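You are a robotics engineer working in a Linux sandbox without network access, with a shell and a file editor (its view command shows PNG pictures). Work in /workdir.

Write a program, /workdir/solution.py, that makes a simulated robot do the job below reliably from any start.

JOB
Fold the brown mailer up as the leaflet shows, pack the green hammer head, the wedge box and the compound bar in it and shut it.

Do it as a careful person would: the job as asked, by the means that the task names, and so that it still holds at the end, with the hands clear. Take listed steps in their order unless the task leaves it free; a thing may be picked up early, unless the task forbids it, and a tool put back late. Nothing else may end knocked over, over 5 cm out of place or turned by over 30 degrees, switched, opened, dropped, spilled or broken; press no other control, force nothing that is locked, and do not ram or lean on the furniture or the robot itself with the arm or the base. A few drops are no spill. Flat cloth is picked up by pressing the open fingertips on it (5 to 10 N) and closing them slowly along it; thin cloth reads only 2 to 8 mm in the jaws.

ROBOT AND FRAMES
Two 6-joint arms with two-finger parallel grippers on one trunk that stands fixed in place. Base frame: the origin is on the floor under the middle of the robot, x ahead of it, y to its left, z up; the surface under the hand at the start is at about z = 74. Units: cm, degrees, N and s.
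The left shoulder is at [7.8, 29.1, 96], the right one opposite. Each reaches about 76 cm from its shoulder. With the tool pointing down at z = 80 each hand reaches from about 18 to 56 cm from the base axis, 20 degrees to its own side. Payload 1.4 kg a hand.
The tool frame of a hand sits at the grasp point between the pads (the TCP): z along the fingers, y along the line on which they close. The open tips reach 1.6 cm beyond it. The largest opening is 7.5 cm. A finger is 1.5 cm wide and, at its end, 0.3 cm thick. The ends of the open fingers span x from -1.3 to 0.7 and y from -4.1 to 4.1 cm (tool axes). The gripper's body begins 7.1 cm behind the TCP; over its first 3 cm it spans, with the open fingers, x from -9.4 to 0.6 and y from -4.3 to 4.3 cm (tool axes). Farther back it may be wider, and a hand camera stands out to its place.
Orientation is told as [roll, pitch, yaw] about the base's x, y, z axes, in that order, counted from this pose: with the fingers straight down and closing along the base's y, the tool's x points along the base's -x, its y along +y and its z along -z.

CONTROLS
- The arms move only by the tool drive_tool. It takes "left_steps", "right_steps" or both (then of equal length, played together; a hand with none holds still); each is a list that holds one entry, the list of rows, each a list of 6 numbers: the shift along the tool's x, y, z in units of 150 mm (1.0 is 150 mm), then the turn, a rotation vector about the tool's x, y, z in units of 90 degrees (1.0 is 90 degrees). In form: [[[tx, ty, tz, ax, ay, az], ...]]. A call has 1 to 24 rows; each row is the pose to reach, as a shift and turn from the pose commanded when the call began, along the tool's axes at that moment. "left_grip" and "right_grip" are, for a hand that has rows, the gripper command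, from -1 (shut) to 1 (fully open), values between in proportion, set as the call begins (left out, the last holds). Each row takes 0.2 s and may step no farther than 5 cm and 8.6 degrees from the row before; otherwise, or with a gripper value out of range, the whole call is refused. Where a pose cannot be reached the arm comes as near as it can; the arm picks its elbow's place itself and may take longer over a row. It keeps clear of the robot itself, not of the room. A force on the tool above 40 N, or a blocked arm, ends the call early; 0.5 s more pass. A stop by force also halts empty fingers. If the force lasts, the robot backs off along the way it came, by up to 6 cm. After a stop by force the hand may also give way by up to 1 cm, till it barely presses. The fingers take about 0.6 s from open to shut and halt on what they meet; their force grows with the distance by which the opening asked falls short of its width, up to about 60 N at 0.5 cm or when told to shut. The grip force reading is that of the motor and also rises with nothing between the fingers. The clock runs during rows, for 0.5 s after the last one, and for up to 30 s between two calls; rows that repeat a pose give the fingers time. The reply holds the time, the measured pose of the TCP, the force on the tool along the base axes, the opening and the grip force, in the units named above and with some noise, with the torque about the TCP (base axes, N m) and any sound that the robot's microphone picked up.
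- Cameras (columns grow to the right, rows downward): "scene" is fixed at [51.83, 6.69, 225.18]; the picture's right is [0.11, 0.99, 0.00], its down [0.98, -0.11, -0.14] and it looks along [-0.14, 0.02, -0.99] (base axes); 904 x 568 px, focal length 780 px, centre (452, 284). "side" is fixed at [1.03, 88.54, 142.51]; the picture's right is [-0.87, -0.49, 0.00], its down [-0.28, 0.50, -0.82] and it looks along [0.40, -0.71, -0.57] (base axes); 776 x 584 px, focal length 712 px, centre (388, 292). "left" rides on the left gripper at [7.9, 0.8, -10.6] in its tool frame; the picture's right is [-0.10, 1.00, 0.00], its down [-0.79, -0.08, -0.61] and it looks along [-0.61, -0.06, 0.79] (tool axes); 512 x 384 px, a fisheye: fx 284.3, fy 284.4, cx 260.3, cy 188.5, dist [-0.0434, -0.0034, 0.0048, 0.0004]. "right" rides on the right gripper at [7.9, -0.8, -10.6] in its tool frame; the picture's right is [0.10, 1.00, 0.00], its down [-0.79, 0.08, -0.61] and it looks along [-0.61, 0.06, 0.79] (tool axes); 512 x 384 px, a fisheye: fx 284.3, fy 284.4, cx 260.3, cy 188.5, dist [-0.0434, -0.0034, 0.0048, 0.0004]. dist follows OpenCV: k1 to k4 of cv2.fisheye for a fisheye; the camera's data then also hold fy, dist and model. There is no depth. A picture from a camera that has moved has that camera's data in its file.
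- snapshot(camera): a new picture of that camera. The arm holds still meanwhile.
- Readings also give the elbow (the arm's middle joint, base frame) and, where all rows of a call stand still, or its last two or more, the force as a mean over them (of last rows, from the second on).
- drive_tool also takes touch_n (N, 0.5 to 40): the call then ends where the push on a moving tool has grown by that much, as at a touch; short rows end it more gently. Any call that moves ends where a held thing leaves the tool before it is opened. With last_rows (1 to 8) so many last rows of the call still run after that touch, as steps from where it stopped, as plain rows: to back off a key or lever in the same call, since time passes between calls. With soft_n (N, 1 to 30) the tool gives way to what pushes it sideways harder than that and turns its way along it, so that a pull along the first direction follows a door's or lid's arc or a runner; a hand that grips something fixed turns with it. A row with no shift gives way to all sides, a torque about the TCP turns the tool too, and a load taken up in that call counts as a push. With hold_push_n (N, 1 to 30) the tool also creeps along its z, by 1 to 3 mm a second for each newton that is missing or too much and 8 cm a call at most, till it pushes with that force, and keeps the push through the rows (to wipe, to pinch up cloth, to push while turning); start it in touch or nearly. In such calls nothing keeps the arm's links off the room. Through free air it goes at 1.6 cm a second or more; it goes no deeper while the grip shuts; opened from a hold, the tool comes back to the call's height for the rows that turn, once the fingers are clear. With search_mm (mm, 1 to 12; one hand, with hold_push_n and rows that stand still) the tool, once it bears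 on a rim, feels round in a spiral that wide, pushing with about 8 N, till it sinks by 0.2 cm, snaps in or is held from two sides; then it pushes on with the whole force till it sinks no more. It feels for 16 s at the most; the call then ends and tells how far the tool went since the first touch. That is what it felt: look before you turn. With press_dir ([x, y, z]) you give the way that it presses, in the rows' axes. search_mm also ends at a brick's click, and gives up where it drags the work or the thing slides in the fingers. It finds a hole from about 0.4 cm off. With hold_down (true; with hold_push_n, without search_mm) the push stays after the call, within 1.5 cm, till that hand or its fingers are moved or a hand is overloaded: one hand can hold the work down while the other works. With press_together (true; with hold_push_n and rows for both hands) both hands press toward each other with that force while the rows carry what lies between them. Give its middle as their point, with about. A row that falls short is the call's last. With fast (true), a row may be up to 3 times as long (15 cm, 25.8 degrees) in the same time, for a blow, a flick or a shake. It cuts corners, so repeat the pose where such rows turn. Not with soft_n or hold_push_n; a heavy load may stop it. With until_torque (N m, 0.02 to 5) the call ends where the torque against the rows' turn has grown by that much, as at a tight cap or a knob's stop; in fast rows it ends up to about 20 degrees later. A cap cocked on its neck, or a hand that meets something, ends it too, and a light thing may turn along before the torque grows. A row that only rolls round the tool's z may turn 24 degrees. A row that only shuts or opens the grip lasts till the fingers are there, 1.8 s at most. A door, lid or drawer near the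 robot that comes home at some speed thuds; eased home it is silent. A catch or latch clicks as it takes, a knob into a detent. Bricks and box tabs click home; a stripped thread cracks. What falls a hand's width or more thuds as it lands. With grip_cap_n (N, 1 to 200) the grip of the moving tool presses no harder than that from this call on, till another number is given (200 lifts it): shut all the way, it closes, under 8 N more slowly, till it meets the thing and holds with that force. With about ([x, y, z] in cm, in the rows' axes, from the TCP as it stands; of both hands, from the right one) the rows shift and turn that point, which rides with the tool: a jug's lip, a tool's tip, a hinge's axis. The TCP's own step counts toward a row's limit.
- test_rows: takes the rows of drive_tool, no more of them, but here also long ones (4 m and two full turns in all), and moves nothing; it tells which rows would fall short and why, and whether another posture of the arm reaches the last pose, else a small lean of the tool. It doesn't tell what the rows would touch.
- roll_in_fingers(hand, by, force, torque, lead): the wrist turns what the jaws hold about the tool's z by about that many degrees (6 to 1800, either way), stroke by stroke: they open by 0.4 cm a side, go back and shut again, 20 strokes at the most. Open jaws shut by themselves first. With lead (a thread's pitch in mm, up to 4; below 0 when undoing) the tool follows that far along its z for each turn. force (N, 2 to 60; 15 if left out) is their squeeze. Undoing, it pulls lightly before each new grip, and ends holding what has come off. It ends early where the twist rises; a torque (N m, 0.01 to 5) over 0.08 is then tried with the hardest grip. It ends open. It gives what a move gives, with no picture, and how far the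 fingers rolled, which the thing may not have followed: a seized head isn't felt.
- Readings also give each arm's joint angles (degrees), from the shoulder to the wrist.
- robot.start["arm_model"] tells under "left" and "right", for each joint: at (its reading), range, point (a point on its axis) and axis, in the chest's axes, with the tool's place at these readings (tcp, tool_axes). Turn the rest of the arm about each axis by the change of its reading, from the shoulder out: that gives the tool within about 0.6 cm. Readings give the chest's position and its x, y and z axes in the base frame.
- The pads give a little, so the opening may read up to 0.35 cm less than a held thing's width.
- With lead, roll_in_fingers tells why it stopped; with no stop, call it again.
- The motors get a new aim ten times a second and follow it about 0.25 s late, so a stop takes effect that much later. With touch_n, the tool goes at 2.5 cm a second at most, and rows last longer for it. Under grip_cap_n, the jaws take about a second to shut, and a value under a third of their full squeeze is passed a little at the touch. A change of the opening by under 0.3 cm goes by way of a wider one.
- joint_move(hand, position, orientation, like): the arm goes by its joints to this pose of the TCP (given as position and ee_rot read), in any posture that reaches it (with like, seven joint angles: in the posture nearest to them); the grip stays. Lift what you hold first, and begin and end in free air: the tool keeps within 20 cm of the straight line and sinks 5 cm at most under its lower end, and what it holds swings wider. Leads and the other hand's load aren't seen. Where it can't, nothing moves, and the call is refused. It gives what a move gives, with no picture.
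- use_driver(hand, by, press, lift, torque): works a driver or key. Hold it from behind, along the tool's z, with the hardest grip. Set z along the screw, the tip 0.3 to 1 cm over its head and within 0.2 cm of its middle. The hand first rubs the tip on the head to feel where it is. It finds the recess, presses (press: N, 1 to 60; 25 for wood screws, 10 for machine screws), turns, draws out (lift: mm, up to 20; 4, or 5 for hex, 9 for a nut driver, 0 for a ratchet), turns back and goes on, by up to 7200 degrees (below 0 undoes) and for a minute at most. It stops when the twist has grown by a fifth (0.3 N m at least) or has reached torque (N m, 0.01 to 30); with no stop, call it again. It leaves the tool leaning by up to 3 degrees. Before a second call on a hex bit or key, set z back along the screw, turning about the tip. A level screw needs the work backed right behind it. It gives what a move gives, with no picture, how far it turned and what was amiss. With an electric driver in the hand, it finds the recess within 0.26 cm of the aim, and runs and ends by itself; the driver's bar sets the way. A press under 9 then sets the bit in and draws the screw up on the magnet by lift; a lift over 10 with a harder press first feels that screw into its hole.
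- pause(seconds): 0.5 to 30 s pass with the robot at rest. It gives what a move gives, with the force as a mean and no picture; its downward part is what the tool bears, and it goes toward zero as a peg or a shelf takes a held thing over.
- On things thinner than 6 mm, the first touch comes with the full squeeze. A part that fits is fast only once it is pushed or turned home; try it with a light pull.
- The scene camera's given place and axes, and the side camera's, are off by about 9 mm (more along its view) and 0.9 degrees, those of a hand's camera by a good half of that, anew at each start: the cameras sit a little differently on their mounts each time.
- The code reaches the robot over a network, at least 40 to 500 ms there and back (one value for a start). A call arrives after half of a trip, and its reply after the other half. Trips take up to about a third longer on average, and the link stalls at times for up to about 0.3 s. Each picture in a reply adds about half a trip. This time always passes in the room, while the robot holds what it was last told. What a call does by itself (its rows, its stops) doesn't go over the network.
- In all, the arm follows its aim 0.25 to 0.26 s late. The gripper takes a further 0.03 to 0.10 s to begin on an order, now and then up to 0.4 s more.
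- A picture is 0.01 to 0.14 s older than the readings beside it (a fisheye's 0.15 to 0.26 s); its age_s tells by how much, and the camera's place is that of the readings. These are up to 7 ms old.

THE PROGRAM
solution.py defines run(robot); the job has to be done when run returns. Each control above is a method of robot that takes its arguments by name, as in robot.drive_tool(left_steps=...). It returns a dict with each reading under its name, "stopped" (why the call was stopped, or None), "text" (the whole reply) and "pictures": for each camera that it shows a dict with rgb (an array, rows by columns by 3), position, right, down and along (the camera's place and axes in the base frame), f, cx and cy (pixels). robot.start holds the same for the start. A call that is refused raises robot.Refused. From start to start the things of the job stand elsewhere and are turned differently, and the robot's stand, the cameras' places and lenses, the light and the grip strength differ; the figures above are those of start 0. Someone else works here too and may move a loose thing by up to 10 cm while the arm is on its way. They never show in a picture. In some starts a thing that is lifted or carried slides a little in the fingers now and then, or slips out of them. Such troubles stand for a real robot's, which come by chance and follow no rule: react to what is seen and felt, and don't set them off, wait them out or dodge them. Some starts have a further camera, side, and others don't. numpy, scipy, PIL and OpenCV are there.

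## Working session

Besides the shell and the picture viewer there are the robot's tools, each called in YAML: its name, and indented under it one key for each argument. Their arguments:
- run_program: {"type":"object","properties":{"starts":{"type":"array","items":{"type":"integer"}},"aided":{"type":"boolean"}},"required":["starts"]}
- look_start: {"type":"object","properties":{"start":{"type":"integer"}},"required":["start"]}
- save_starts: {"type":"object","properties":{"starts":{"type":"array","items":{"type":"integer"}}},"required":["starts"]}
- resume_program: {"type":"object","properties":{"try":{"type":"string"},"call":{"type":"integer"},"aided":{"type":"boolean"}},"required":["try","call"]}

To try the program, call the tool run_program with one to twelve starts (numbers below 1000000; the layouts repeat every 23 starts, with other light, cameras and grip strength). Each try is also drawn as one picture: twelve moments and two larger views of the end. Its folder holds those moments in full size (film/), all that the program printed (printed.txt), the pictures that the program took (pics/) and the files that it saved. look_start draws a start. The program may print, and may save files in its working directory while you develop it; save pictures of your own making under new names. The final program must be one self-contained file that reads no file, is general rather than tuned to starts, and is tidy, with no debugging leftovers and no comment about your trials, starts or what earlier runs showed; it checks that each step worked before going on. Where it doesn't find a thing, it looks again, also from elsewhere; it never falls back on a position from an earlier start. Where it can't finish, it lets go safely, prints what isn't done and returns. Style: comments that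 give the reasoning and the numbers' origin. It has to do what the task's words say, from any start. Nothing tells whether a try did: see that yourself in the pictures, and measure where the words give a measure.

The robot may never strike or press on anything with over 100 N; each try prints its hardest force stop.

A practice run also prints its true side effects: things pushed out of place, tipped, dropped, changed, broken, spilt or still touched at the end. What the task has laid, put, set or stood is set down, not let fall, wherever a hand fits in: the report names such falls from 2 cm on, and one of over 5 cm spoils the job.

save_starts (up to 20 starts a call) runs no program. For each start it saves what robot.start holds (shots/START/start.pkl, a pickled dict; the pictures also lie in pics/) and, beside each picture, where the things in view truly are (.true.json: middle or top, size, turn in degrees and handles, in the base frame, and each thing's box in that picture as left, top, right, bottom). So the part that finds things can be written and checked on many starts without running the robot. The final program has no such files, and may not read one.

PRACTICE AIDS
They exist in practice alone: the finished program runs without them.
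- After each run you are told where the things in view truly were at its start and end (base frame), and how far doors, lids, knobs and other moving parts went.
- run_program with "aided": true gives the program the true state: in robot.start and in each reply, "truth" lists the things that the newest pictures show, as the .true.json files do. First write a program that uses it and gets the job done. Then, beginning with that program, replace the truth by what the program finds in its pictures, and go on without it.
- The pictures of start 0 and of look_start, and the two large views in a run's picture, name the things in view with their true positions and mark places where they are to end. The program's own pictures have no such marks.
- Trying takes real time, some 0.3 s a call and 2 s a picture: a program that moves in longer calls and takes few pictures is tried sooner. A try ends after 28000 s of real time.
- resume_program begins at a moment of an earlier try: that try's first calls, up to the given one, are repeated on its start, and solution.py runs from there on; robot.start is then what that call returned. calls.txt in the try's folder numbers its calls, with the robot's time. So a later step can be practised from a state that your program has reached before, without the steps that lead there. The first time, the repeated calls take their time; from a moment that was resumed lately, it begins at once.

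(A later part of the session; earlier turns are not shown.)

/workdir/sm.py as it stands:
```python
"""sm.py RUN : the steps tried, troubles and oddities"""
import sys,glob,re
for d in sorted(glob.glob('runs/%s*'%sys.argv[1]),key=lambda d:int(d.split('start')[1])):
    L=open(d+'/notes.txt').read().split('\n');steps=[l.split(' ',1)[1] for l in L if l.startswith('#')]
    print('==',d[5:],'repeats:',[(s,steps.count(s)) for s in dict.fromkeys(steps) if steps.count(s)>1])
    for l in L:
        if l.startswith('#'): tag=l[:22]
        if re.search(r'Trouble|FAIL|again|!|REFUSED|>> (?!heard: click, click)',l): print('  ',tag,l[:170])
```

View /workdir/runs/081_start4004/film.png

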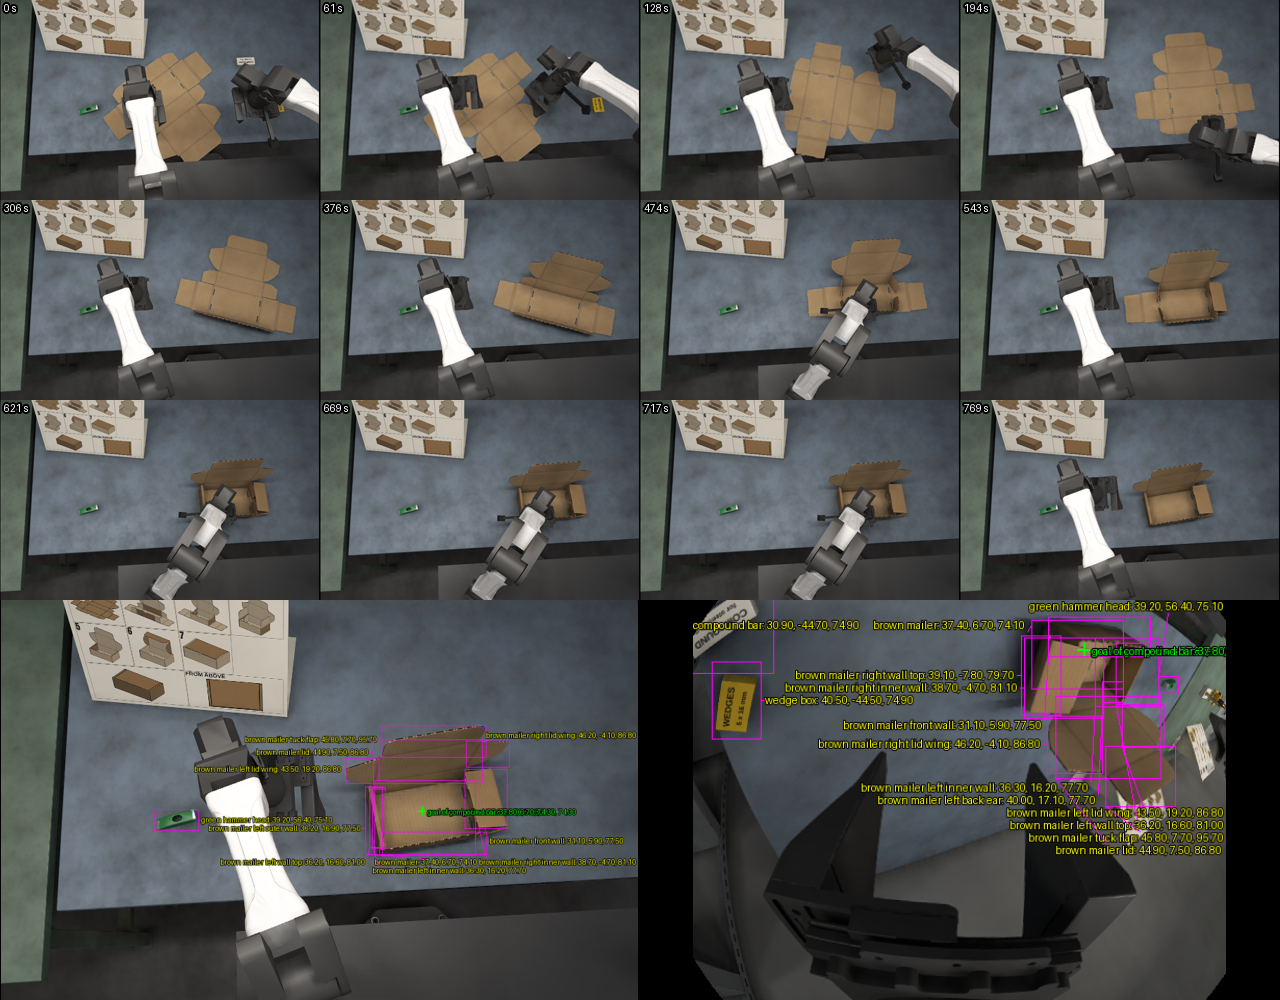

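run_program:
  starts: [2002,4004]
  aided: true

```text
start 2002: the program ran to its end; ended at 818 s after 714 calls; force stops 0; side effects: none; picture: runs/082_start2002/film.png
truly, at the start (base frame, cm): brown mailer middle [46.7, -17.4, 74.1], turned -21.0 degrees; green hammer head middle [33.3, 12.6, 75.1], turned -33.0 degrees; brown mailer inside top [46.9, -17.0, 74.3], turned -21.0 degrees; wedge box middle [31.7, -34.7, 74.9], turned 81.0 degrees; compound bar middle [39.8, -48.7, 74.9], turned -13.0 degrees; brown mailer left inner wall middle [27.1, -10.0, 74.1], turned to 0.0 degrees (shut 90.0, open 0.0); brown mailer left wall top middle [30.4, -11.2, 74.1], turned to 0.0 degrees (shut 90.0, open 0.0); brown mailer left back ear middle [38.1, -4.1, 74.1], turned to 0.0 degrees (shut 90.0, open 0.0); brown mailer left outer wall middle [33.9, -12.5, 74.1], turned to 0.0 degrees (shut 90.0, open 0.0); brown mailer front wall middle [43.4, -26.2, 74.1], turned to 0.0 degrees (shut 90.0, open 0.0); brown mailer left lid wing middle [42.4, 4.5, 74.1], turned to 0.0 degrees (shut 90.0, open 0.0); brown mailer left front ear middle [31.5, -21.6, 74.1], turned to -0.0 degrees (shut 90.0, open 0.0); brown mailer right front ear middle [55.4, -30.6, 74.1], turned to -0.0 degrees (shut 90.0, open 0.0); brown mailer back wall middle [50.1, -8.4, 74.1], turned to -0.0 degrees (shut 90.0, open 0.0); brown mailer lid middle [53.4, 0.3, 74.1], turned to -0.0 degrees (shut 90.0, open 0.0); brown mailer right outer wall middle [59.5, -22.2, 74.1], turned to 0.0 degrees (shut 90.0, open 0.0)
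truly, at the end (base frame, cm): brown mailer right wall top middle [37.8, -11.1, 80.9], turned to 78.4 degrees (shut 90.0, open 0.0); brown mailer left wall top middle [38.3, 8.9, 80.9], turned to 80.3 degrees (shut 90.0, open 0.0); brown mailer right outer wall middle [37.8, -11.4, 77.5], turned to 89.7 degrees (shut 90.0, open 0.0); brown mailer right front ear middle [34.2, -11.0, 77.5], turned to 89.5 degrees (shut 90.0, open 0.0); brown mailer right inner wall middle [37.8, -10.7, 77.7], turned to 100.9 degrees (shut 90.0, open 0.0); brown mailer left front ear middle [34.7, 9.0, 77.5], turned to 89.5 degrees (shut 90.0, open 0.0); brown mailer left outer wall middle [38.3, 9.3, 77.5], turned to 89.7 degrees (shut 90.0, open 0.0); brown mailer left inner wall middle [38.3, 8.6, 77.7], turned to 99.0 degrees (shut 90.0, open 0.0); brown mailer lid middle [38.1, -1.1, 80.6], turned to 91.1 degrees (shut 90.0, open 0.0); brown mailer front wall middle [31.7, -0.9, 77.5], turned to 86.9 degrees (shut 90.0, open 0.0); brown mailer tuck flap middle [32.1, -0.9, 77.4], turned to 88.5 degrees (shut 90.0, open 0.0); brown mailer back wall middle [44.1, -1.2, 77.5], turned to 91.1 degrees (shut 90.0, open 0.0)
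truly, parts that move: brown mailer left inner wall turns from 90 (shut) to 0 (open) degrees: 0 at the start, 0 to 111.1 on the way, 99 at the end; brown mailer left wall top turns from 90 (shut) to 0 (open) degrees: 0 at the start, -0.1 to 91 on the way, 80.3 at the end; brown mailer left back ear turns from 90 (shut) to 0 (open) degrees: 0 at the start, -9.6 to 144.2 on the way, 89.6 at the end; brown mailer left outer wall turns from 90 (shut) to 0 (open) degrees: 0 at the start, -0.1 to 90.4 on the way, 89.7 at the end; brown mailer front wall turns from 90 (shut) to 0 (open) degrees: 0 at the start, 0 to 139.3 on the way, 86.9 at the end; brown mailer left lid wing turns from 90 (shut) to 0 (open) degrees: 0 at the start, 0 to 172 on the way, 91.2 at the end; brown mailer left front ear turns from 90 (shut) to 0 (open) degrees: -0 at the start, -3.8 to 151.6 on the way, 89.5 at the end; brown mailer right front ear turns from 90 (shut) to 0 (open) degrees: -0 at the start, -3.8 to 153 on the way, 89.5 at the end
  SEE 87 0.94 | t817 38 -1.1 -91 ba=91 li=91 fl=88

start 4004: the program ran to its end; ended at 824 s after 777 calls; force stops 0; side effects: none; picture: runs/082_start4004/film.png
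truly, at the start (base frame, cm): brown mailer middle [44.7, 27.4, 74.1], turned 124.0 degrees; green hammer head middle [39.2, 56.4, 75.1], turned 12.0 degrees; brown mailer inside top [44.3, 27.2, 74.3], turned 124.0 degrees; wedge box middle [36.9, -20.6, 74.9], turned -179.0 degrees; compound bar middle [56.5, -10.0, 74.9], turned 89.0 degrees; brown mailer right back ear middle [29.8, 32.8, 74.1], turned to 0.0 degrees (shut 90.0, open 0.0); brown mailer right lid wing middle [22.4, 26.6, 74.1], turned to 0.0 degrees (shut 90.0, open 0.0); brown mailer right outer wall middle [37.0, 38.8, 74.1], turned to 0.0 degrees (shut 90.0, open 0.0); brown mailer right wall top middle [35.0, 41.8, 74.1], turned to 0.0 degrees (shut 90.0, open 0.0); brown mailer back wall middle [36.7, 22.1, 74.1], turned to -0.0 degrees (shut 90.0, open 0.0); brown mailer right inner wall middle [33.0, 44.8, 74.1], turned to 0.0 degrees (shut 90.0, open 0.0); brown mailer left lid wing middle [35.5, 7.1, 74.1], turned to 0.0 degrees (shut 90.0, open 0.0); brown mailer lid middle [29.0, 16.9, 74.1], turned to -0.0 degrees (shut 90.0, open 0.0); brown mailer tuck flap middle [21.5, 11.9, 74.1], turned to -0.0 degrees (shut 90.0, open 0.0); brown mailer right front ear middle [45.3, 43.2, 74.1], turned to -0.0 degrees (shut 90.0, open 0.0); brown mailer left back ear middle [44.0, 11.6, 74.1], turned to 0.0 degrees (shut 90.0, open 0.0)
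truly, at the end (base frame, cm): brown mailer left wall top middle [38.7, 10.6, 80.9], turned to 79.4 degrees (shut 90.0, open 0.0); brown mailer right wall top middle [39.6, -9.4, 80.9], turned to 79.6 degrees (shut 90.0, open 0.0); brown mailer left outer wall middle [38.7, 10.9, 77.5], turned to 89.7 degrees (shut 90.0, open 0.0); brown mailer right front ear middle [36.1, -9.6, 77.5], turned to 89.5 degrees (shut 90.0, open 0.0); brown mailer left inner wall middle [38.7, 10.2, 77.7], turned to 99.8 degrees (shut 90.0, open 0.0); brown mailer left lid wing middle [38.8, 9.5, 78.1], turned to 95.9 degrees (shut 90.0, open 0.0); brown mailer right outer wall middle [39.7, -9.8, 77.5], turned to 89.7 degrees (shut 90.0, open 0.0); brown mailer right inner wall middle [39.6, -9.1, 77.7], turned to 99.7 degrees (shut 90.0, open 0.0); brown mailer right lid wing middle [39.7, -8.5, 78.1], turned to 92.6 degrees (shut 90.0, open 0.0); brown mailer lid middle [39.2, 0.6, 80.6], turned to 91.1 degrees (shut 90.0, open 0.0); brown mailer front wall middle [32.8, 0.3, 77.5], turned to 87.0 degrees (shut 90.0, open 0.0); brown mailer tuck flap middle [33.3, 0.3, 77.4], turned to 88.5 degrees (shut 90.0, open 0.0); brown mailer back wall middle [45.2, 0.9, 77.5], turned to 91.1 degrees (shut 90.0, open 0.0)
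truly, parts that move: brown mailer right back ear turns from 90 (shut) to 0 (open) degrees: 0 at the start, -6.5 to 145.1 on the way, 89.6 at the end; brown mailer right lid wing turns from 90 (shut) to 0 (open) degrees: 0 at the start, 0 to 172 on the way, 92.6 at the end; brown mailer right outer wall turns from 90 (shut) to 0 (open) degrees: 0 at the start, 0 to 90.4 on the way, 89.7 at the end; brown mailer right wall top turns from 90 (shut) to 0 (open) degrees: 0 at the start, -0.1 to 85.2 on the way, 79.6 at the end; brown mailer back wall turns from 90 (shut) to 0 (open) degrees: -0 at the start, -0.1 to 139.5 on the way, 91.1 at the end; brown mailer right inner wall turns from 90 (shut) to 0 (open) degrees: 0 at the start, 0 to 114.5 on the way, 99.7 at the end; brown mailer left lid wing turns from 90 (shut) to 0 (open) degrees: 0 at the start, -0.1 to 172 on the way, 95.9 at the end; brown mailer lid turns from 90 (shut) to 0 (open) degrees: -0 at the start, -1.7 to 91.1 on the way, 91.1 at the end
  SEE 94 0.94 | t824 39.2 0.6 -87 ba=91 li=91 fl=88
```

```bash
cd /workdir && cat dev2.py && cat new/c_arm.py
```

```text
import pickle, traceback, zlib, base64
np.set_printoptions(precision=1, suppress=True, linewidth=200, legacy='1.25')
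NOTES = ['']; _print = print
LONG = {'front wall': 'front', 'back wall': 'back', 'lid': 'lid', 'tuck flap': 'flap'}
for _s in SIGN:
    LONG.update({f'{_s} {a}': f'{_s} {b}' for a, b in (('front ear', 'front ear'), ('back ear', 'back ear'), ('outer wall', 'wall'), ('wall top', 'rim'), ('inner wall', 'liner'), ('lid wing', 'wing'))})
def brief(n): return n[:2] if ' ' not in n else n[0].upper() + {'wall': 'w', 'rim': 'r', 'liner': 'l', 'wing': 'g', 'front ear': 'fe', 'back ear': 'be'}[n.split(' ', 1)[1]]
class Spy:
    def __init__(s, robot): s.r = robot; s.start = robot.start; s.Refused = robot.Refused; s.log = []; s.true = dict(FLAT); s.items = {}; s.pics = []; s.fresh = set()
    def __getattr__(s, name):
        def f(**kw):
            try: r = getattr(s.r, name)(**kw)
            except s.Refused as e: print('   REFUSED', name, str(e)[:200]); raise
            s.log.append((name, kw, {k: v for k, v in r.items() if k != 'pictures'}))
            for l in r['text'].split('\n'):
                if l and not l.startswith(('left_', 'right_', 'chest', 'clock', 'taken')) and 'joints allow' not in l and 'stops so far' not in l: print('   >>', l[:160])
            if name == 'snapshot':
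                s.pics.append(r['pictures'][kw['camera']])
                for t in r.get('truth', ()):
                    if t['name'] == 'brown mailer': s.true.update(x=t['centre'][0], y=t['centre'][1], z=t['centre'][2] - 74.1, yaw=t['yaw'], tilt=t['tilt']); s.fresh.add('x')
                    elif 'mailer' not in t['name']: s.items[t['name']] = (*t['centre'], t['yaw'], t['tilt'])
                    elif 'now' in t and t['name'][13:] in LONG: s.true[LONG[t['name'][13:]]] = t['now']; s.fresh.add(LONG[t['name'][13:]])
            return r
        return f
class Dev(BASE):
    def __init__(s, robot):
        if STATE:
            Rig.__init__(s, robot); s.__dict__.update(pickle.loads(zlib.decompress(base64.b64decode(STATE)))); s.aim = {h: Way(*w) for h, w in s.aim.items()}; robot.true.update(s.truth0)
            for h in SIGN: s.arm[h].fix = s.fix[h]
        else: super().__init__(robot)
        s.shots = []; s.shown = {}; s.states = []
    def shoot(s, *cameras):
        s.robot.fresh = set(); views = super().shoot(*cameras)
        pics = [{**p, 'rgb': cv2.imencode('.png', np.asarray(p['rgb'], np.uint8))[1]} for p in s.robot.pics[-len(cameras):]] if KEEP else [{**p, 'rgb': None} for p in s.robot.pics[-len(cameras):]]
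        s.robot.pics = []
        s.shots.append(dict(tag='/'.join(f.name for f in traceback.extract_stack()[-5:-1]), clock=s.last['clock'], call=len(s.robot.log), cams=cameras, pics=pics, poses=[(v.place, v.axes, v.cast) for v in views],
                            balls=np.vstack([s.balls(h) for h in SIGN]), box=dict(s.box), true=dict(s.robot.true), fresh=s.robot.fresh, items=dict(s.robot.items)))
        return views
    def gauge(s):
        T = s.robot.true; G = s.G; p = G[0] + turn(UP, G[2]) @ (vec(T['x'], T['y'], 0) - G[1])
        return {**{k: T[k] for k in NAMES[1:]}, 'x': p[0], 'y': p[1], 'yaw': T['yaw'] + G[2]}
    def calibrate(s, leans):
        super().calibrate(leans); T = s.robot.true
        s.turns = getattr(s, 'turns', []) + [wrap(s.box['yaw'] - T['yaw'])]
        s.G = s.centre, vec(T['x'], T['y'], 0), np.mean(s.turns)
    def see(s, *a):
        before, unsure = dict(s.box), dict(s.unsure)
        try: super().see(*a)
        finally: g = s.gauge(); s.shots[-1].update(box=before, unsure=unsure, gauge=g, seen=dict(s.box), used=1, fast=dict(s.fast))
        s.note('SEE', len(s.shots) - 1, s.cost, *['!%s %.1f' % (brief(k), s.box[k]) for k in g if (k in POSE or k in s.robot.fresh) and abs(wrap(s.box[k] - g[k])) > {'x': .5, 'y': .5, 'yaw': 2}.get(k, 5)])
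    def note(s, *a):
        if a[-1] in ('left', 'right') if isinstance(a[-1], str) else 0: a = *a[:-1], s.lag(a[-1]), s.opening(a[-1])
        T = s.robot.true; ch = {k: T[k] for k in NAMES[1:] if abs(T[k] - s.shown.get(k, 0)) > 2}; s.shown.update(ch)
        print(' ', *[round(float(x), 2) if isinstance(x, (float, np.floating)) else x for x in a], '| t%.0f' % s.last['clock'], '%g %g %g' % (T['x'], T['y'], T['yaw']) * (a[0] in ('SEE', 'stroke')), *['%s=%.0f' % (brief(k), v) for k, v in ch.items()])
    def keep(s, tag):
        d = {k: v for k, v in s.__dict__.items() if k not in ('robot', 'last', 'shots', 'states', 'shown', 'note', 'pack')}
        d.update(aim={h: tuple(w) for h, w in s.aim.items()}, sightings=[], arm=None, fix={h: s.arm[h].fix for h in SIGN}, truth0=dict(s.robot.true)); del d['arm']
        s.states.append((len(s.robot.log), tag, zlib.compress(pickle.dumps(d)))); print('#%d' % len(s.robot.log), tag)
    def achieve(s, goal, done, action, *a):
        super().achieve(goal, done, lambda *a: (s.keep(' '.join([action.__name__, *map(str, a)])), action(*a)), *a)
    def shut(s): s.keep('shut'); super().shut()
    def read_box(s, views):
        s.cost, box = super().read_box(views); return s.cost, box
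    def save(s):
        pickle.dump(dict(shots=s.shots, states=s.states, **{k: getattr(s, k, None) for k in ('placings', 'trusted', 'mount', 'cast', 'obstacles', 'brink', 'free', 'edge', 'things')}, fix={h: s.arm[h].fix for h in SIGN}), open('shots.pkl', 'wb'))
KEEP = False; VISION = False; STATE = None
def run(robot):
    global print
    print = lambda *a: NOTES.append(' '.join(map(str, a)))
    spy = Spy(robot); d = Dev(spy)
    try: exp(d)
    except Exception as e: print('FAIL', getattr(d, 'goal', 0), repr(e)[:200], [(f.name, f.lineno) for f in traceback.extract_tb(e.__traceback__)][2:])
    finally: open('notes.txt', 'w').write('\n'.join(NOTES) + '\n'); _print(NOTES[-1]); d.save(); pickle.dump(spy.log, open('log.pkl', 'wb'))
def peek(d):
    note = d.note
    def f(*a): d.shoot(*d.fixed, *SIGN); note(*a); print("      stale:", *[k for k in ("front", "back") if k not in d.robot.fresh]) if {"front", "back"} - d.robot.fresh else 0
    d.note = f


# ---- Moving the soft arms --------------------------------------------------------------------------------------------

# The fingertips' middle in the tool's frame, about 1.5 cm beyond the TCP. All moves are planned for this point.
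TIP = {"left": np.array([-0.1, 0, 1.45]), "right": np.array([-0.1, 0, 1.58])}

# The joints act as springs (N m per degree), which makes about 2.5 N/cm at the fingertips. The force reading is
# mostly friction, so forces are set by commanding beyond the contact and are felt from how far the joints trail.
STIFFNESS = np.array([72, 72, 72, 13, 12, 10]) * RAD

# Bending of the gears that the motors do not read, in degrees per N m.
SAG = np.array([0, 0.04, 0.04, 0.3, 0.3, 0])


def posture(hand, tip, R, width):
    return arm_balls(hand, joints_for(hand, tip - R @ TIP[hand], R), width)


def leeway(hand, tip, R):
    """One figure for the room that a pose leaves: cm to the robot's body, with 4 degrees to a joint limit as 1 cm."""
    spare = margin(hand, tip - R @ TIP[hand], R) / 4
    return spare if spare < 0 else min(spare, trunk_gap(posture(hand, tip, R, 4)))


def sag(hand, q):
    """How far each joint bends under the links beyond it (masses in kg, estimated from their size)."""
    p, R, P, A = chain(hand, q)
    masses = [(1.4, (P[1] + P[2]) / 2), (1.0, (P[2] + P[3]) / 2),
              (0.45, 0.2 * P[3] + 0.8 * P[4] + 5 * SIGN[hand] * A[4]),
              (0.4, P[5]), (0.7, p + R @ [-4.2, 0, -9.5])]
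    torque = np.zeros(6)
    for k, (m, c) in enumerate(masses, 2):
        r = c - P[:k]
        torque[:k] += 0.0981 * m * (r[:, 0] * A[:k, 1] - r[:, 1] * A[:k, 0])
    return SAG * torque


class Trouble(Exception):
    """A step did not go as planned; the caller backs off, looks and tries again."""

    pass


def require(condition, otherwise):
    if not condition:
        raise Trouble(otherwise)


class Arm:
    """Translates between the pose that the motors read and the true one. `fix` holds what the calibration finds: six
    joint offsets, the shift of the arm's foot and its tilt about x and y."""

    def __init__(self, hand):
        self.hand = hand
        self.fix = np.zeros(11)
        self.foot = FOOT[hand]

    def real(self, p, R):
        """The true pose for a reading."""
        q = joints_for(self.hand, p, R)
        p, R, _, _ = chain(self.hand, q + self.fix[:6] + sag(self.hand, q))
        B = spin([*self.fix[9:], 0])
        return self.foot + self.fix[6:9] + B @ (p - self.foot), B @ R

    def read(self, p, R, push=None):
        """The command that brings the tool to a true pose and lets it bear on the work with `push` (N, N cm)."""
        B = spin([*self.fix[9:], 0]).T
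        q = joints_for(self.hand, self.foot + B @ (p - self.foot - self.fix[6:9]), B @ R)
        if q is None:
            raise Trouble(f"the {self.hand} hand does not reach {p.round(1)}")
        q = q - self.fix[:6] - sag(self.hand, q)
        if push is not None:
            p, R, P, A = chain(self.hand, q)
            q = q + (np.cross(A, p + R @ TIP[self.hand] - P) @ push[:3] + A @ push[3:]) / 100 / STIFFNESS
        # A few degrees beyond a joint's range are given up; the first three joints then keep the tip in its place.
        inside = np.clip(q, Q_LOW + 1, Q_HIGH - 1)
        require(abs(q - inside).max() < 15, f"the {self.hand} arm's joints do not go to {q.round(0)}")
        if (q != inside).any():
            p, R = chain(self.hand, q)[:2]
            q, tip = inside, p + R @ TIP[self.hand]
            for _ in range(3):
                p, R, P, A = chain(self.hand, q)
                q[:3] += np.linalg.solve(np.cross(A, tip - P)[:3].T, tip - p - R @ TIP[self.hand]) / RAD
        return chain(self.hand, q)[:2]


# A waypoint: the fingertips' true place, the tool's axes, the force and moment that they are to exert there, and the
# longest row (cm per 0.2 s) on the way to it.
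Way = namedtuple("Way", "place axes wrench step", defaults=(np.zeros(6), 2.5))


class Rig:
    """Moves the arms. `order` is the pose last commanded, `aim` the waypoint that it stands for and `jaws` the
    opening last asked for."""

    jaws = dict.fromkeys(SIGN, 7.5)

    def __init__(self, robot):
        self.robot = robot
        self.last = robot.start
        self.arm = {h: Arm(h) for h in SIGN}
        self.order, self.aim, self.clicks = {}, {}, 0
        self.forget(SIGN)

    def forget(self, hands):
        """Start afresh from the measured poses, as the robot does after a stop."""
        for h in hands:
            self.order[h], self.aim[h] = self.reading(h), Way(*self.tip(h))

    def reading(self, h):
        return np.array(self.last[h + "_position"]), from_rpy(self.last[h + "_ee_rot"])

    def opening(self, h):
        return self.last[h + "_gripper_width"]

    def tip(self, h):
        p, R = self.arm[h].real(*self.reading(h))
        return p + R @ TIP[h], R

    def load(self, h):
        """The force with which the fingertips push, from how far the joints trail their command."""
        q = joints_for(h, *self.reading(h))
        p, R, P, A = chain(h, q)
        J = np.cross(A, p + R @ TIP[h] - P) / 100
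        torque = (joints_for(h, *self.order[h]) - q) * STIFFNESS - A @ self.aim[h].wrench[3:] / 100
        return np.linalg.lstsq(J / STIFFNESS[:, None] ** 0.5, torque / STIFFNESS ** 0.5, rcond=None)[0]

    def balls(self, h):
        return posture(h, *self.tip(h), self.opening(h))

    def call(self, control, **arguments):
        try:
            self.last = control(**arguments)
        except self.robot.Refused as refusal:
            raise Trouble(str(refusal)) from None
        self.clicks += self.last["text"].count("click")
        if self.last["stopped"]:
            self.forget(SIGN)
            raise Trouble(self.last["stopped"])

    def jump(self, h, way):
        """Go to a waypoint through free air."""
        p, R = self.arm[h].read(way.place - way.axes @ TIP[h], way.axes)
        self.call(self.robot.joint_move, hand=h, position=p.tolist(), orientation=to_rpy(R).tolist())
        self.order[h] = p, R
        self.aim[h] = Way(way.place, way.axes)

    def between(self, h, a, b, t):
        place, R = midway(a, b, t)
        return self.arm[h].read(place - R @ TIP[h], R, a.wrench + t * (b.wrench - a.wrench))

    def move(self, paths, width=None, rest=0, **options):
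        """Play {hand: waypoints} together. `width` is the opening in cm, and `rest` adds rows that stand still."""
        paths = {h: [self.aim[h], *path] for h, path in paths.items()}
        poses = {h: [] for h in paths}
        for k in range(1, max(map(len, paths.values()))):
            legs = {h: (path[min(k - 1, len(path) - 1)], path[min(k, len(path) - 1)]) for h, path in paths.items()}
            # Forces build up by 6 N a row at most, and rows stay under the limits of 5 cm and 8.6 degrees.
            n = max(1, *(int(norm(b.place - a.place) / b.step + 0.95) for a, b in legs.values()),
                    *(int(norm((b.wrench - a.wrench)[:3]) / 6 + 0.95) for a, b in legs.values()))
            while True:
                rows = {h: [self.between(h, a, b, i / n) for i in range(1, n + 1)] for h, (a, b) in legs.items()}
                size = max(max(norm(q - p) / 4.8, norm(rotvec(R.T @ S)) / 8.4) for h in rows
                           for (p, R), (q, S) in zip([[self.order[h], *poses[h]][-1], *rows[h]], rows[h]))
                if size <= 1:
                    break
                n = int(n * size) + 1
            for h in rows:
                poses[h] += rows[h]
        for h in poses:
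            poses[h] += [poses[h][-1] if poses[h] else self.order[h]] * rest
        aims = {**self.aim, **{h: path[-1] for h, path in paths.items()}}
        self.jaws = {**self.jaws, **{h: width for h in poses if width is not None}}
        self.drive(poses, {**options, **{h + "_grip": width / 3.75 - 1 for h in poses if width is not None}})
        self.aim = aims

    def drive(self, poses, options, patience=2):
        """Send commanded poses as rows, 24 to a call."""
        while count := max(map(len, poses.values())):
            steps = {h
                     + "_steps": [[np.r_[S.T @ (p - q) / 15, rotvec(S.T @ R) / 90].tolist() for p, R in poses[h][:24]]]
                     for h, (q, S) in self.order.items() if h in poses}
            both = {h: poses.get(h, [self.order[h]] * count) for h in SIGN}
            try:
                self.call(self.robot.drive_tool, **steps, **options)
            except Trouble as trouble:
                # Two stops need not mean harm: joint friction can lift the force reading to the limit, and card that
                # springs out of parted jaws counts as a lost thing. Ease back into the row; a third stop is final.
                jolt = re.search(r"row (\d+) \((\w+) hand\): the (force on the tool|held thing left)", str(trouble))
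                if not (jolt and patience) or "held" in jolt[3] and self.jaws[jolt[2]] == 0:
                    raise
                row, patience = int(jolt[1]) - 1, patience - 1
                options.pop("grip_cap_n", None)
                poses = {h: [midway(self.order[h], rows[row], t / 5) for t in range(1, 5)] + rows[row:]
                         for h, rows in both.items()}
            else:
                self.order.update({h: rows[:24][-1] for h, rows in poses.items()})
                poses = {h: rows[24:] for h, rows in poses.items()}
                # A row in passing may fall short, but not the last one. The command then ends that much nearer.
                if short := re.search(rf"(\w+) hand out of reach[^(]*\b{min(count, 24)}\b.*short by ([\d.]+) cm",
                                      self.last["text"]):
                    order, reading = self.order[short[1]], self.reading(short[1])
                    self.order[short[1]] = midway(order, reading, min(1, float(short[2]) / norm(order[0] - reading[0])))
                    raise Trouble("a pose was out of reach")
```

```bash
cd /workdir && python3 sm.py 082 | grep -v " SEE "; for s in 2002 4004; do echo == $s; awk '/lock_side/{p=1} /# *[0-9]* pack|pack /{p=0} p' runs/082_start$s/notes.txt | cut -c1-170 | head -90; done
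```

```text
== 082_start2002 repeats: [('lock_side', 3), ('pack green hammer head', 2)]
   #359 lock_side    >> stopped in row 1 (right hand): the held thing left the tool; the commanded pose is now the measured one
   #517 pack green hammer    >> stopped in row 10 (left hand): the held thing left the tool; the commanded pose is now the measured one
   #517 pack green hammer Trouble with the step 'pack the green hammer head': stopped in row 10 (left hand): the held thing left the tool; the commanded pose is now the measured one.
== 082_start4004 repeats: [('lock_side', 5)]
   #655 fold_wing left    >> stopped in row 4 (left hand): the held thing left the tool; the commanded pose is now the measured one
== 2002
#359 lock_side
  SEE 55 0.91 | t400 38.2 0.5 -90
  under [-0.1 -0.   0.2] 0.0 | t407 
  up [ 0.4  0.1 -0.1] 6.81 | t413 
  half [-0.2  0.3  0.3] 6.79 | t416 
  free [-0.2  0.3  0.3] 6.78 | t420 
  propped [-0.2 -0.   0.3] 0.02 | t425 
  unpropped [-0.3  0.3  0.4] 6.78 | t429 
  SEE 56 0.93 | t430 37.7 1.3 -88 fr=81 ba=85 Rfe=90 Rbe=90 Rw=90 Rr=42 Rl=10
  retaken [-0.4  0.4  0.5] 6.78 | t439 
  two [-1.4  0.6  1.2] 2.52 | t440 
  crease 9 [-1.8  0.7  0.3] 2.52 | t441 
  crease 14 [-2.   0.9  1.9] 2.21 | t442 
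  crease 18 [-2.   2.3  3.4] 2.48 | t444 
  back [-1.8  2.   2. ] 2.51 | t445 
  level [0.1 1.2 0.8] 6.02 | t447 
   >> stopped in row 1 (right hand): the held thing left the tool; the commanded pose is now the measured one
  128 [-0.8  1.2  1. ] 4.79 | t451 
  down [-0.3  1.3  0.9] 4.01 | t454 
  shut [-0.3  1.1 -0.1] 0.83 | t455 
  pressed 8 [-0.2  1.2 -0.2] 0.89 | t456 
  pressed 14 [-0.4  1.2  0.2] 0.93 | t458 
  pressed 20 [-0.4  1.4  1. ] 0.96 | t459 
  SEE 57 0.78 !Rl 23.3 | t464 37.8 1.3 -87 fr=89 ba=77 Rfe=86 Rl=67
#412 lock_side
  SEE 58 0.8 !Rfe 87.9 !Rr 81.5 !Rl 21.9 | t470 37.8 1.2 -87 Rfe=81 Rw=51 Rr=40
  SEE 59 0.83 !Rfe 87.8 !Rbe 89.8 !Rr 82.1 !Rl 22.4 | t479 38.1 0 -89 fr=85 ba=74 Rbe=75
  under [-0.1  0.1  0.2] 0.0 | t486 
  up [ 0.4  0.2 -0.2] 6.82 | t492 
  half [-0.4  0.1  0.3] 6.84 | t495 
  free [-0.3  0.2  0.3] 6.84 | t498 
  propped [-0.3 -0.   0.4] 0.0 | t504 
  unpropped [-0.4  0.3  0.4] 6.84 | t508 
  SEE 60 0.91 !Rfe 87.8 | t509 37.4 -1 -92 fr=81 ba=85 Lfe=91 Lbe=90 Lw=90 Lr=39 Ll=9
  retaken [-0.5  0.3  0.6] 6.84 | t517 
  two [-1.3  0.4  1.2] 2.47 | t518 
  crease 9 [-1.8  0.5  0.3] 2.47 | t519 
  crease 14 [-1.7  0.5  0.4] 2.47 | t520 
  crease 18 [-1.8  0.5  0.4] 2.48 | t521 
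  back [-0.7  0.3  0.5] 2.47 | t523 
  level [0.1 0.3 0.9] 5.96 | t524 
  128 [-0.4  0.6  0.4] 4.79 | t527 
  down [-0.3  0.8  0.6] 4.0 | t529 
  shut [-0.3  0.6 -0.4] 0.84 | t531 
  pressed 8 [-0.4  0.6 -0.4] 0.91 | t532 
   >> heard: click, click
  pressed 14 [-0.4  0.7  0. ] 0.94 | t533 
  SEE 61 0.89 !Rbe 89.8 !Rr 78.2 !Rl 22.7 | t538 37.6 -1 -92 fr=88 Rfe=85 Rbe=81 Rw=45 Ll=99
#474 lock_side
  SEE 62 0.9 !Rbe 89.8 !Rr 78.4 !Rl 25.1 | t544 37.8 -1 -93 Lr=80
  SEE 63 0.88 !Rbe 89.8 !Rl 24.8 | t552 37.8 -1 -92
  up [ 0.   0.1 -0. ] 7.51 | t559 
  caught [ 0.2 -0.1 -0.3] 4.82 | t562 
  128 [-0.3  0.7  0.7] 4.81 | t564 
  down [-0.5  1.2  0.7] 4.02 | t566 
  shut [-0.2  1.  -0.3] 0.86 | t568 
  pressed 8 [-0.2  1.1 -0.4] 0.89 | t570 
  pressed 14 [-0.2  1.1  0.4] 0.92 | t571 
   >> heard: click, click
  pressed 20 [-0.3  1.3  1. ] 0.95 | t572 
  SEE 64 0.96 | t578 37.9 -1 -92 Rfe=90 Rr=79 Rl=100
  SEE 65 0.94 | t583 37.9 -1 -92 Rbe=90 Rw=90
== 4004
#387 lock_side
  SEE 59 0.93 | t401 38.8 0.6 -89
  under [-0.1  0.1  0.2] 0.02 | t406 
  up [ 0.4  0.2 -0.1] 6.79 | t412 
  half [-0.2  0.3  0.3] 6.79 | t415 
  free [-0.2  0.4  0.4] 6.79 | t418 
  propped [-0.1  0.2  0.3] 0.0 | t424 
  unpropped [-0.3  0.4  0.4] 6.79 | t427 
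  SEE 60 0.95 | t428 38.4 1.2 -88 fr=81 ba=82 Rfe=90 Rbe=90 Rw=90 Rr=44 Rl=10
  retaken [-0.4  0.4  0.5] 6.79 | t436 
  two [-1.3  0.6  1.2] 2.47 | t438 
  crease 9 [-1.7  0.6  0.9] 2.5 | t438 
  crease 14 [-1.6  1.   1.9] 2.53 | t440 
  crease 18 [-1.8  2.   3.1] 2.53 | t440 
  back [-1.6  2.1  2. ] 2.53 | t441 
  level [0.1 1.4 1. ] 6.04 | t443 
  128 [-0.5  1.2  0.7] 4.81 | t446 
  down [-0.4  1.2  0.8] 4.02 | t448 
  shut [-0.2  1.  -0.1] 0.84 | t450 
  pressed 8 [-0.2  1.1 -0.1] 0.87 | t451 
  pressed 14 [-0.2  1.2  0.1] 0.93 | t451 
  pressed 20 [-0.3  1.4  0.7] 0.91 | t452 
  SEE 61 0.87 !Rl 20.2 | t457 38.5 1.3 -87 fr=89 ba=76 Rfe=86 Rl=64
#439 lock_side
  SEE 62 0.92 !Rfe 89.2 !Rr 84.0 !Rl 20.6 | t463 38.6 1.2 -87 Rfe=77 Rw=51
  SEE 63 0.88 !Rfe 89.1 !Rbe 89.5 !Rr 84.5 !Rl 21.1 | t470 39.7 1.1 -87 fr=84 ba=71 Rfe=81 Rbe=76 Rw=45
  under [-0.1  0.1  0.3] 0.03 | t476 
  up [ 0.5  0.2 -0.2] 6.8 | t482 
  half [-0.3  0.3  0.3] 6.83 | t485 
  free [-0.3  0.3  0.3] 6.83 | t488 
  propped [-0.2  0.   0.3] 0.0 | t493 
  unpropped [-0.4  0.3  0.4] 6.83 | t497 
  SEE 64 0.89 !Rfe 89.2 | t498 38.9 0.2 -90 fr=81 ba=84 Rfe=77 Lfe=90 Lbe=90 Lw=90 Lr=39 Ll=9
  retaken [-0.5  0.3  0.5] 6.83 | t506 
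  two [-1.3  0.5  1.2] 2.5 | t507 
  crease 9 [-1.6  0.5  0.3] 2.51 | t508 
  crease 14 [-1.5  0.6  0.4] 2.51 | t509 
  crease 18 [-1.5  0.6  0.4] 2.51 | t510 
  back [-0.5  0.5  0.5] 2.51 | t511 
  level [0.2 0.5 0.6] 6.03 | t512 
  128 [-0.5  0.8  0.6] 4.86 | t515 
  down [-0.3  1.1  0.6] 3.96 | t517 
  shut [-0.2  0.9 -0.3] 0.83 | t519 
  pressed 8 [-0.1  1.  -0.4] 0.88 | t520 
  pressed 14 [-0.2  1.1 -0.2] 0.89 | t521 
  pressed 20 [-0.2  1.2  0.8] 0.89 | t522 
  SEE 65 0.96 !Rbe 89.5 !Rr 83.9 !Rl 20.7 !Lr 82.1 | t526 39.2 0.2 -90 fr=88 Rfe=84 Rbe=80 Lr=77 Ll=103
#501 lock_side
  SEE 66 0.93 !Rfe 89.1 !Rbe 89.5 !Rr 84.0 !Rl 21.0 !Lr 82.1 !Ll 92.9 | t532 39.3 0.2 -90
  SEE 67 0.9 !Rfe 89.1 !Rbe 89.5 !Rl 20.1 !Ll 89.2 | t539 39.5 0.2 -89
  up [ 0.1  0.1 -0. ] 7.51 | t546 
  free [0.1 0.1 0. ] 7.51 | t549 
  propped [0.  0.3 0.3] 0.0 | t554 
  unpropped [ 0.2  0.1 -0. ] 7.51 | t558 
  SEE 68 0.96 !Rfe 89.7 !Rbe 94.0 | t559 38 4 -83 fr=86 Rbe=83 Rw=56
  retaken [ 0.3  0.1 -0.1] 7.51 | t567 
  caught [ 0.2  0.  -0.2] 4.81 | t570 
  128 [-0.6  1.2  1. ] 4.81 | t572 
  down [-0.6  1.4  0.9] 4.0 | t574 
  shut [-0.2  1.1 -0.1] 0.86 | t576 
  pressed 8 [-0.2  1.2 -0.1] 0.92 | t577 
  pressed 14 [-0.2  1.3  0.2] 0.95 | t578 
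  pressed 20 [-0.3  1.5  1.1] 0.92 | t579 
  SEE 69 0.95 !Ll 89.2 | t584 38.1 4.1 -83 fr=89 Rfe=90 Rl=101
#552 lock_side
  SEE 70 0.94 !Ll 89.3 | t588 38.1 0.9 -89
  on rim [ 0.  -0.  -0.2] 0.0 | t591 
  rim 8 [-0.1 -0.1  0.2] 0.0 | t592 
   >> heard: click, click
  rim 14 [-0.1  0.1  0.4] 0.0 | t592 
  SEE 71 0.94 !Ll 89.4 | t595 38.1 0.9 -89 Rl=99
#566 lock_side
  SEE 72 0.97 !Ll 89.4 | t600 38.2 0.9 -88 Rbe=90 Rw=90 Rr=81
  SEE 73 0.91 !Ll 89.4 | t608 38.7 0.8 -88
  on rim [ 0.  -0.1 -0.1] 0.02 | t611 
  rim 8 [-0.1  0.   0.4] 0.02 | t612 
   >> heard: click, click
  rim 14 [-0.2  0.1  0.5] 0.02 | t613 
  SEE 74 0.95 | t615 38.7 0.8 -88 fr=86 Lr=80 Ll=99
  SEE 75 0.97 | t620 38.6 0.8 -88
```

```bash
cd /workdir && cat new/a_kin.py | sed -n 1,165p | grep -n "def grip" -A14; cat new/d_card.py | sed -n 1,75p; python3 mk.py Folder "peek(d); d.lock_side(); d.see()" 082_start2002 359
```

```text
109:def grip(side=0, front=0, camera=-90, swing=0):
110-    """Tool axes in the box's frame. With the fingers down, the hand camera points to the heading `camera` (-90: the
111-    jaws close along u; 0: along v). The wrist then leans out along u by `side` and toward the front by `front`, and
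112-    all of it swings toward the front about the vertical by `swing`."""
113-    return turn(UP, -swing) @ turn(U, front) @ turn(V, side) @ turn(UP, camera - 180) @ DOWN
114-
115-
116-def mirrored(hand, axes, yaw=-90):
117-    """Base axes for a grip() that is meant for the right hand; the left hand takes its mirror image."""
118-    return turn(UP, yaw) * [-SIGN[hand], 1, 1] @ axes * [1, -SIGN[hand], 1]
119-
120-
121-def chain(hand, q):
122-    """Forward kinematics: the TCP, the tool's axes, and a point on each joint's axis with its direction."""
123-    s = SIGN[hand]


# ---- The model of the card -------------------------------------------------------------------------------------------

# The card's thickness.
CARD = 0.28

# A rigid piece of the blank: the panel that it hangs on, a point on that crease, the axis about which it folds
# inward, and its outline (u, v) while all lies flat.
Panel = namedtuple("Panel", "parent hinge axis outline")


def cut_blank():
    """The mailer's 17 panels, as measured on the flat blank from the middle of its floor. Each side is a strip of
    three that rolls over the ears: outer wall, rim, and the liner with two tabs that lock in the floor."""

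    def wide(*corners):
        return [*corners, *[(-u, v) for u, v in corners[::-1]]]

    def tall(*corners):
        return [*[(u, -v) for u, v in corners], *corners[::-1]]

    def add(name, parent, hinge, axis, outline, mirror=(1, 1)):
        outline = (np.array(outline, float) * mirror)[::mirror[0] * mirror[1]]
        panels[name] = Panel(parent, vec(*hinge, 0) * (*mirror, 1), axis * mirror[0], outline)

    panels = {}
    add("floor", None, (0, 0), U, wide((10.32, -6.15), (10.32, 6.15)))
    add("front", "floor", (0, -6.15), -U, wide((0.5, -11.85), (1.1, -12.85), (10, -12.85), (10, -6.15)))
    add("back", "floor", (0, 6.15), U, wide((10, 6.15), (10, 12.88)))
    add("lid", "back", (0, 12.88), U, wide((9.2, 12.88), (9.2, 24.86)))
    add("flap", "lid", (0, 24.86), U, wide((8.75, 24.86), (8.7, 29.2), (8.1, 30.45), (6.8, 31)))
    ear = [(10, 6.5), (15.4, 6.55), (15.75, 6.9), (15.75, 11), (13.4, 12.45), (10, 12.6)]
    for side, s in (("right", 1), ("left", -1)):
        add(side + " front ear", "front", (10, 0), -V, ear, (s, -1))
        add(side + " back ear", "back", (10, 0), -V, ear, (s, 1))
        add(side + " wall", "floor", (10.32, 0), -V, tall((10.32, 6.3), (17.02, 6.3)), (s, 1))
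        add(side + " rim", side + " wall", (17.02, 0), -V, tall((17.02, 5.87), (17.7, 5.87)), (s, 1))
        add(side + " liner", side + " rim", (17.7, 0), -V,
            tall((17.7, 5.87), (24.25, 5.6), (24.25, 4.45), (24.6, 4.3), (24.6, 2.2), (24.25, 2.05)), (s, 1))
        add(side + " wing", "lid", (9.2, 0), -V,
            [(9.2, 13.15), (10.3, 13.4), (11.45, 13.9), (13.17, 15.45), (15, 18.3), (15, 22.2), (9.2, 24.15)], (s, 1))
    return panels


def stake_edges():
    """Points every 0.7 cm round each panel: the panel's number, the place and the outward direction."""
    rows = []
    for k, panel in enumerate(PANELS.values()):
        for a, b in zip(panel.outline, np.roll(panel.outline, -1, 0)):
            (du, dv), count = unit(b - a), int(norm(b - a) / 0.7)
            rows += [(k, *(a + (b - a) * (i + 0.5) / count), 0, dv, -du, 0) for i in range(count)]
    rows = np.array(rows)
    return rows[:, 0].astype(int), rows[:, 1:4], rows[:, 4:]


def draw_blank():
    """A map of the flat blank, 1 mm to a cell, that holds each panel's number and 255 off the card."""
    sheet = np.full((700, 700), 255, np.uint8)
    for k, panel in enumerate(PANELS.values()):
        cv2.fillPoly(sheet, [np.int32((panel.outline * 10 + 350) * 16)], k, shift=4)
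    return sheet


PANELS = cut_blank()
NAMES = list(PANELS)
EDGE_PANEL, EDGE_POINT, EDGE_OUT = stake_edges()
SHEET = draw_blank()

# A "box" is such a dict: the pose of the floor and the angle of every crease (0 flat, 90 folded square).
FLAT = dict.fromkeys(["x", "y", "z", "roll", "pitch", "yaw", *NAMES[1:]], 0.0)


def panel_at(u, v):
    return SHEET[np.clip(v * 10 + 350.5, 0, 699).astype(int), np.clip(u * 10 + 350.5, 0, 699).astype(int)]
```

resume_program:
  try: "082_start2002"
  call: 359
  aided: true

```text
start 2002: the program ran to its end; ended at 479 s after 136 calls; force stops 0; side effects: post box front is still touched; picture: runs/083_start2002/film.png
truly, at the start (base frame, cm): brown mailer middle [46.7, -17.4, 74.1], turned -21.0 degrees; green hammer head middle [33.3, 12.6, 75.1], turned -33.0 degrees; brown mailer inside top [46.9, -17.0, 74.3], turned -21.0 degrees; wedge box middle [31.7, -34.7, 74.9], turned 81.0 degrees; compound bar middle [39.8, -48.7, 74.9], turned -13.0 degrees; brown mailer left inner wall middle [27.1, -10.0, 74.1], turned to 0.0 degrees (shut 90.0, open 0.0); brown mailer left wall top middle [30.4, -11.2, 74.1], turned to 0.0 degrees (shut 90.0, open 0.0); brown mailer left back ear middle [38.1, -4.1, 74.1], turned to 0.0 degrees (shut 90.0, open 0.0); brown mailer left outer wall middle [33.9, -12.5, 74.1], turned to 0.0 degrees (shut 90.0, open 0.0); brown mailer front wall middle [43.4, -26.2, 74.1], turned to 0.0 degrees (shut 90.0, open 0.0); brown mailer left lid wing middle [42.4, 4.5, 74.1], turned to 0.0 degrees (shut 90.0, open 0.0); brown mailer left front ear middle [31.5, -21.6, 74.1], turned to -0.0 degrees (shut 90.0, open 0.0); brown mailer right front ear middle [55.4, -30.6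, 74.1], turned to -0.0 degrees (shut 90.0, open 0.0); brown mailer back wall middle [50.1, -8.4, 74.1], turned to -0.0 degrees (shut 90.0, open 0.0); brown mailer lid middle [53.4, 0.3, 74.1], turned to -0.0 degrees (shut 90.0, open 0.0); brown mailer right outer wall middle [59.5, -22.2, 74.1], turned to 0.0 degrees (shut 90.0, open 0.0)
truly, at the end (base frame, cm): brown mailer middle [37.7, 1.2, 74.1], turned -87.0 degrees; green hammer head middle [38.9, 45.7, 75.1], turned 116.0 degrees; brown mailer inside top [38.1, 1.3, 74.3], turned -87.0 degrees; wedge box middle [52.0, -46.2, 74.9], turned 160.0 degrees; compound bar middle [39.8, -48.7, 74.9], turned -13.0 degrees; brown mailer left front ear middle [33.5, 11.5, 77.4], turned to 79.7 degrees (shut 90.0, open 0.0); brown mailer front wall middle [31.4, 0.9, 77.5], turned to 88.5 degrees (shut 90.0, open 0.0); brown mailer left outer wall middle [36.8, 14.9, 74.2], turned to 0.0 degrees (shut 90.0, open 0.0); brown mailer left back ear middle [40.8, 12.1, 77.6], turned to 75.5 degrees (shut 90.0, open 0.0); brown mailer left wall top middle [36.6, 18.6, 74.2], turned to 0.6 degrees (shut 90.0, open 0.0); brown mailer back wall middle [44.1, 1.6, 77.5], turned to 84.6 degrees (shut 90.0, open 0.0); brown mailer left inner wall middle [36.4, 22.2, 74.2], turned to 0.2 degrees (shut 90.0, open 0.0); brown mailer right inner wall middle [38.2, -8.4, 77.7], turned to 99.1 degrees (shut 90.0, open 0.0); brown mailer left lid wing middle [44.1, 13.4, 86.9], turned to 1.3 degrees (shut 90.0, open 0.0); brown mailer lid middle [44.9, 1.7, 86.8], turned to 0.8 degrees (shut 90.0, open 0.0); brown mailer right wall top middle [38.3, -8.8, 80.9], turned to 80.2 degrees (shut 90.0, open 0.0)
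truly, parts that move: brown mailer left inner wall turns from 90 (shut) to 0 (open) degrees: 0 at the start, 0 to 0.3 on the way, 0.2 at the end; brown mailer left wall top turns from 90 (shut) to 0 (open) degrees: 0 at the start, -0.1 to 0.9 on the way, 0.6 at the end; brown mailer left back ear turns from 90 (shut) to 0 (open) degrees: 0 at the start, -9.6 to 144.2 on the way, 75.5 at the end; brown mailer left outer wall turns from 90 (shut) to 0 (open) degrees: 0 at the start, -0.1 to 3.2 on the way, 0 at the end; brown mailer front wall turns from 90 (shut) to 0 (open) degrees: 0 at the start, 0 to 139.3 on the way, 88.5 at the end; brown mailer left lid wing turns from 90 (shut) to 0 (open) degrees: 0 at the start, 0 to 1.4 on the way, 1.3 at the end; brown mailer left front ear turns from 90 (shut) to 0 (open) degrees: -0 at the start, -3.8 to 151.6 on the way, 79.7 at the end; brown mailer right front ear turns from 90 (shut) to 0 (open) degrees: -0 at the start, -3.8 to 153 on the way, 89.5 at the end
  SEE 22 0.93 | t476 37.7 1.2 -87
```

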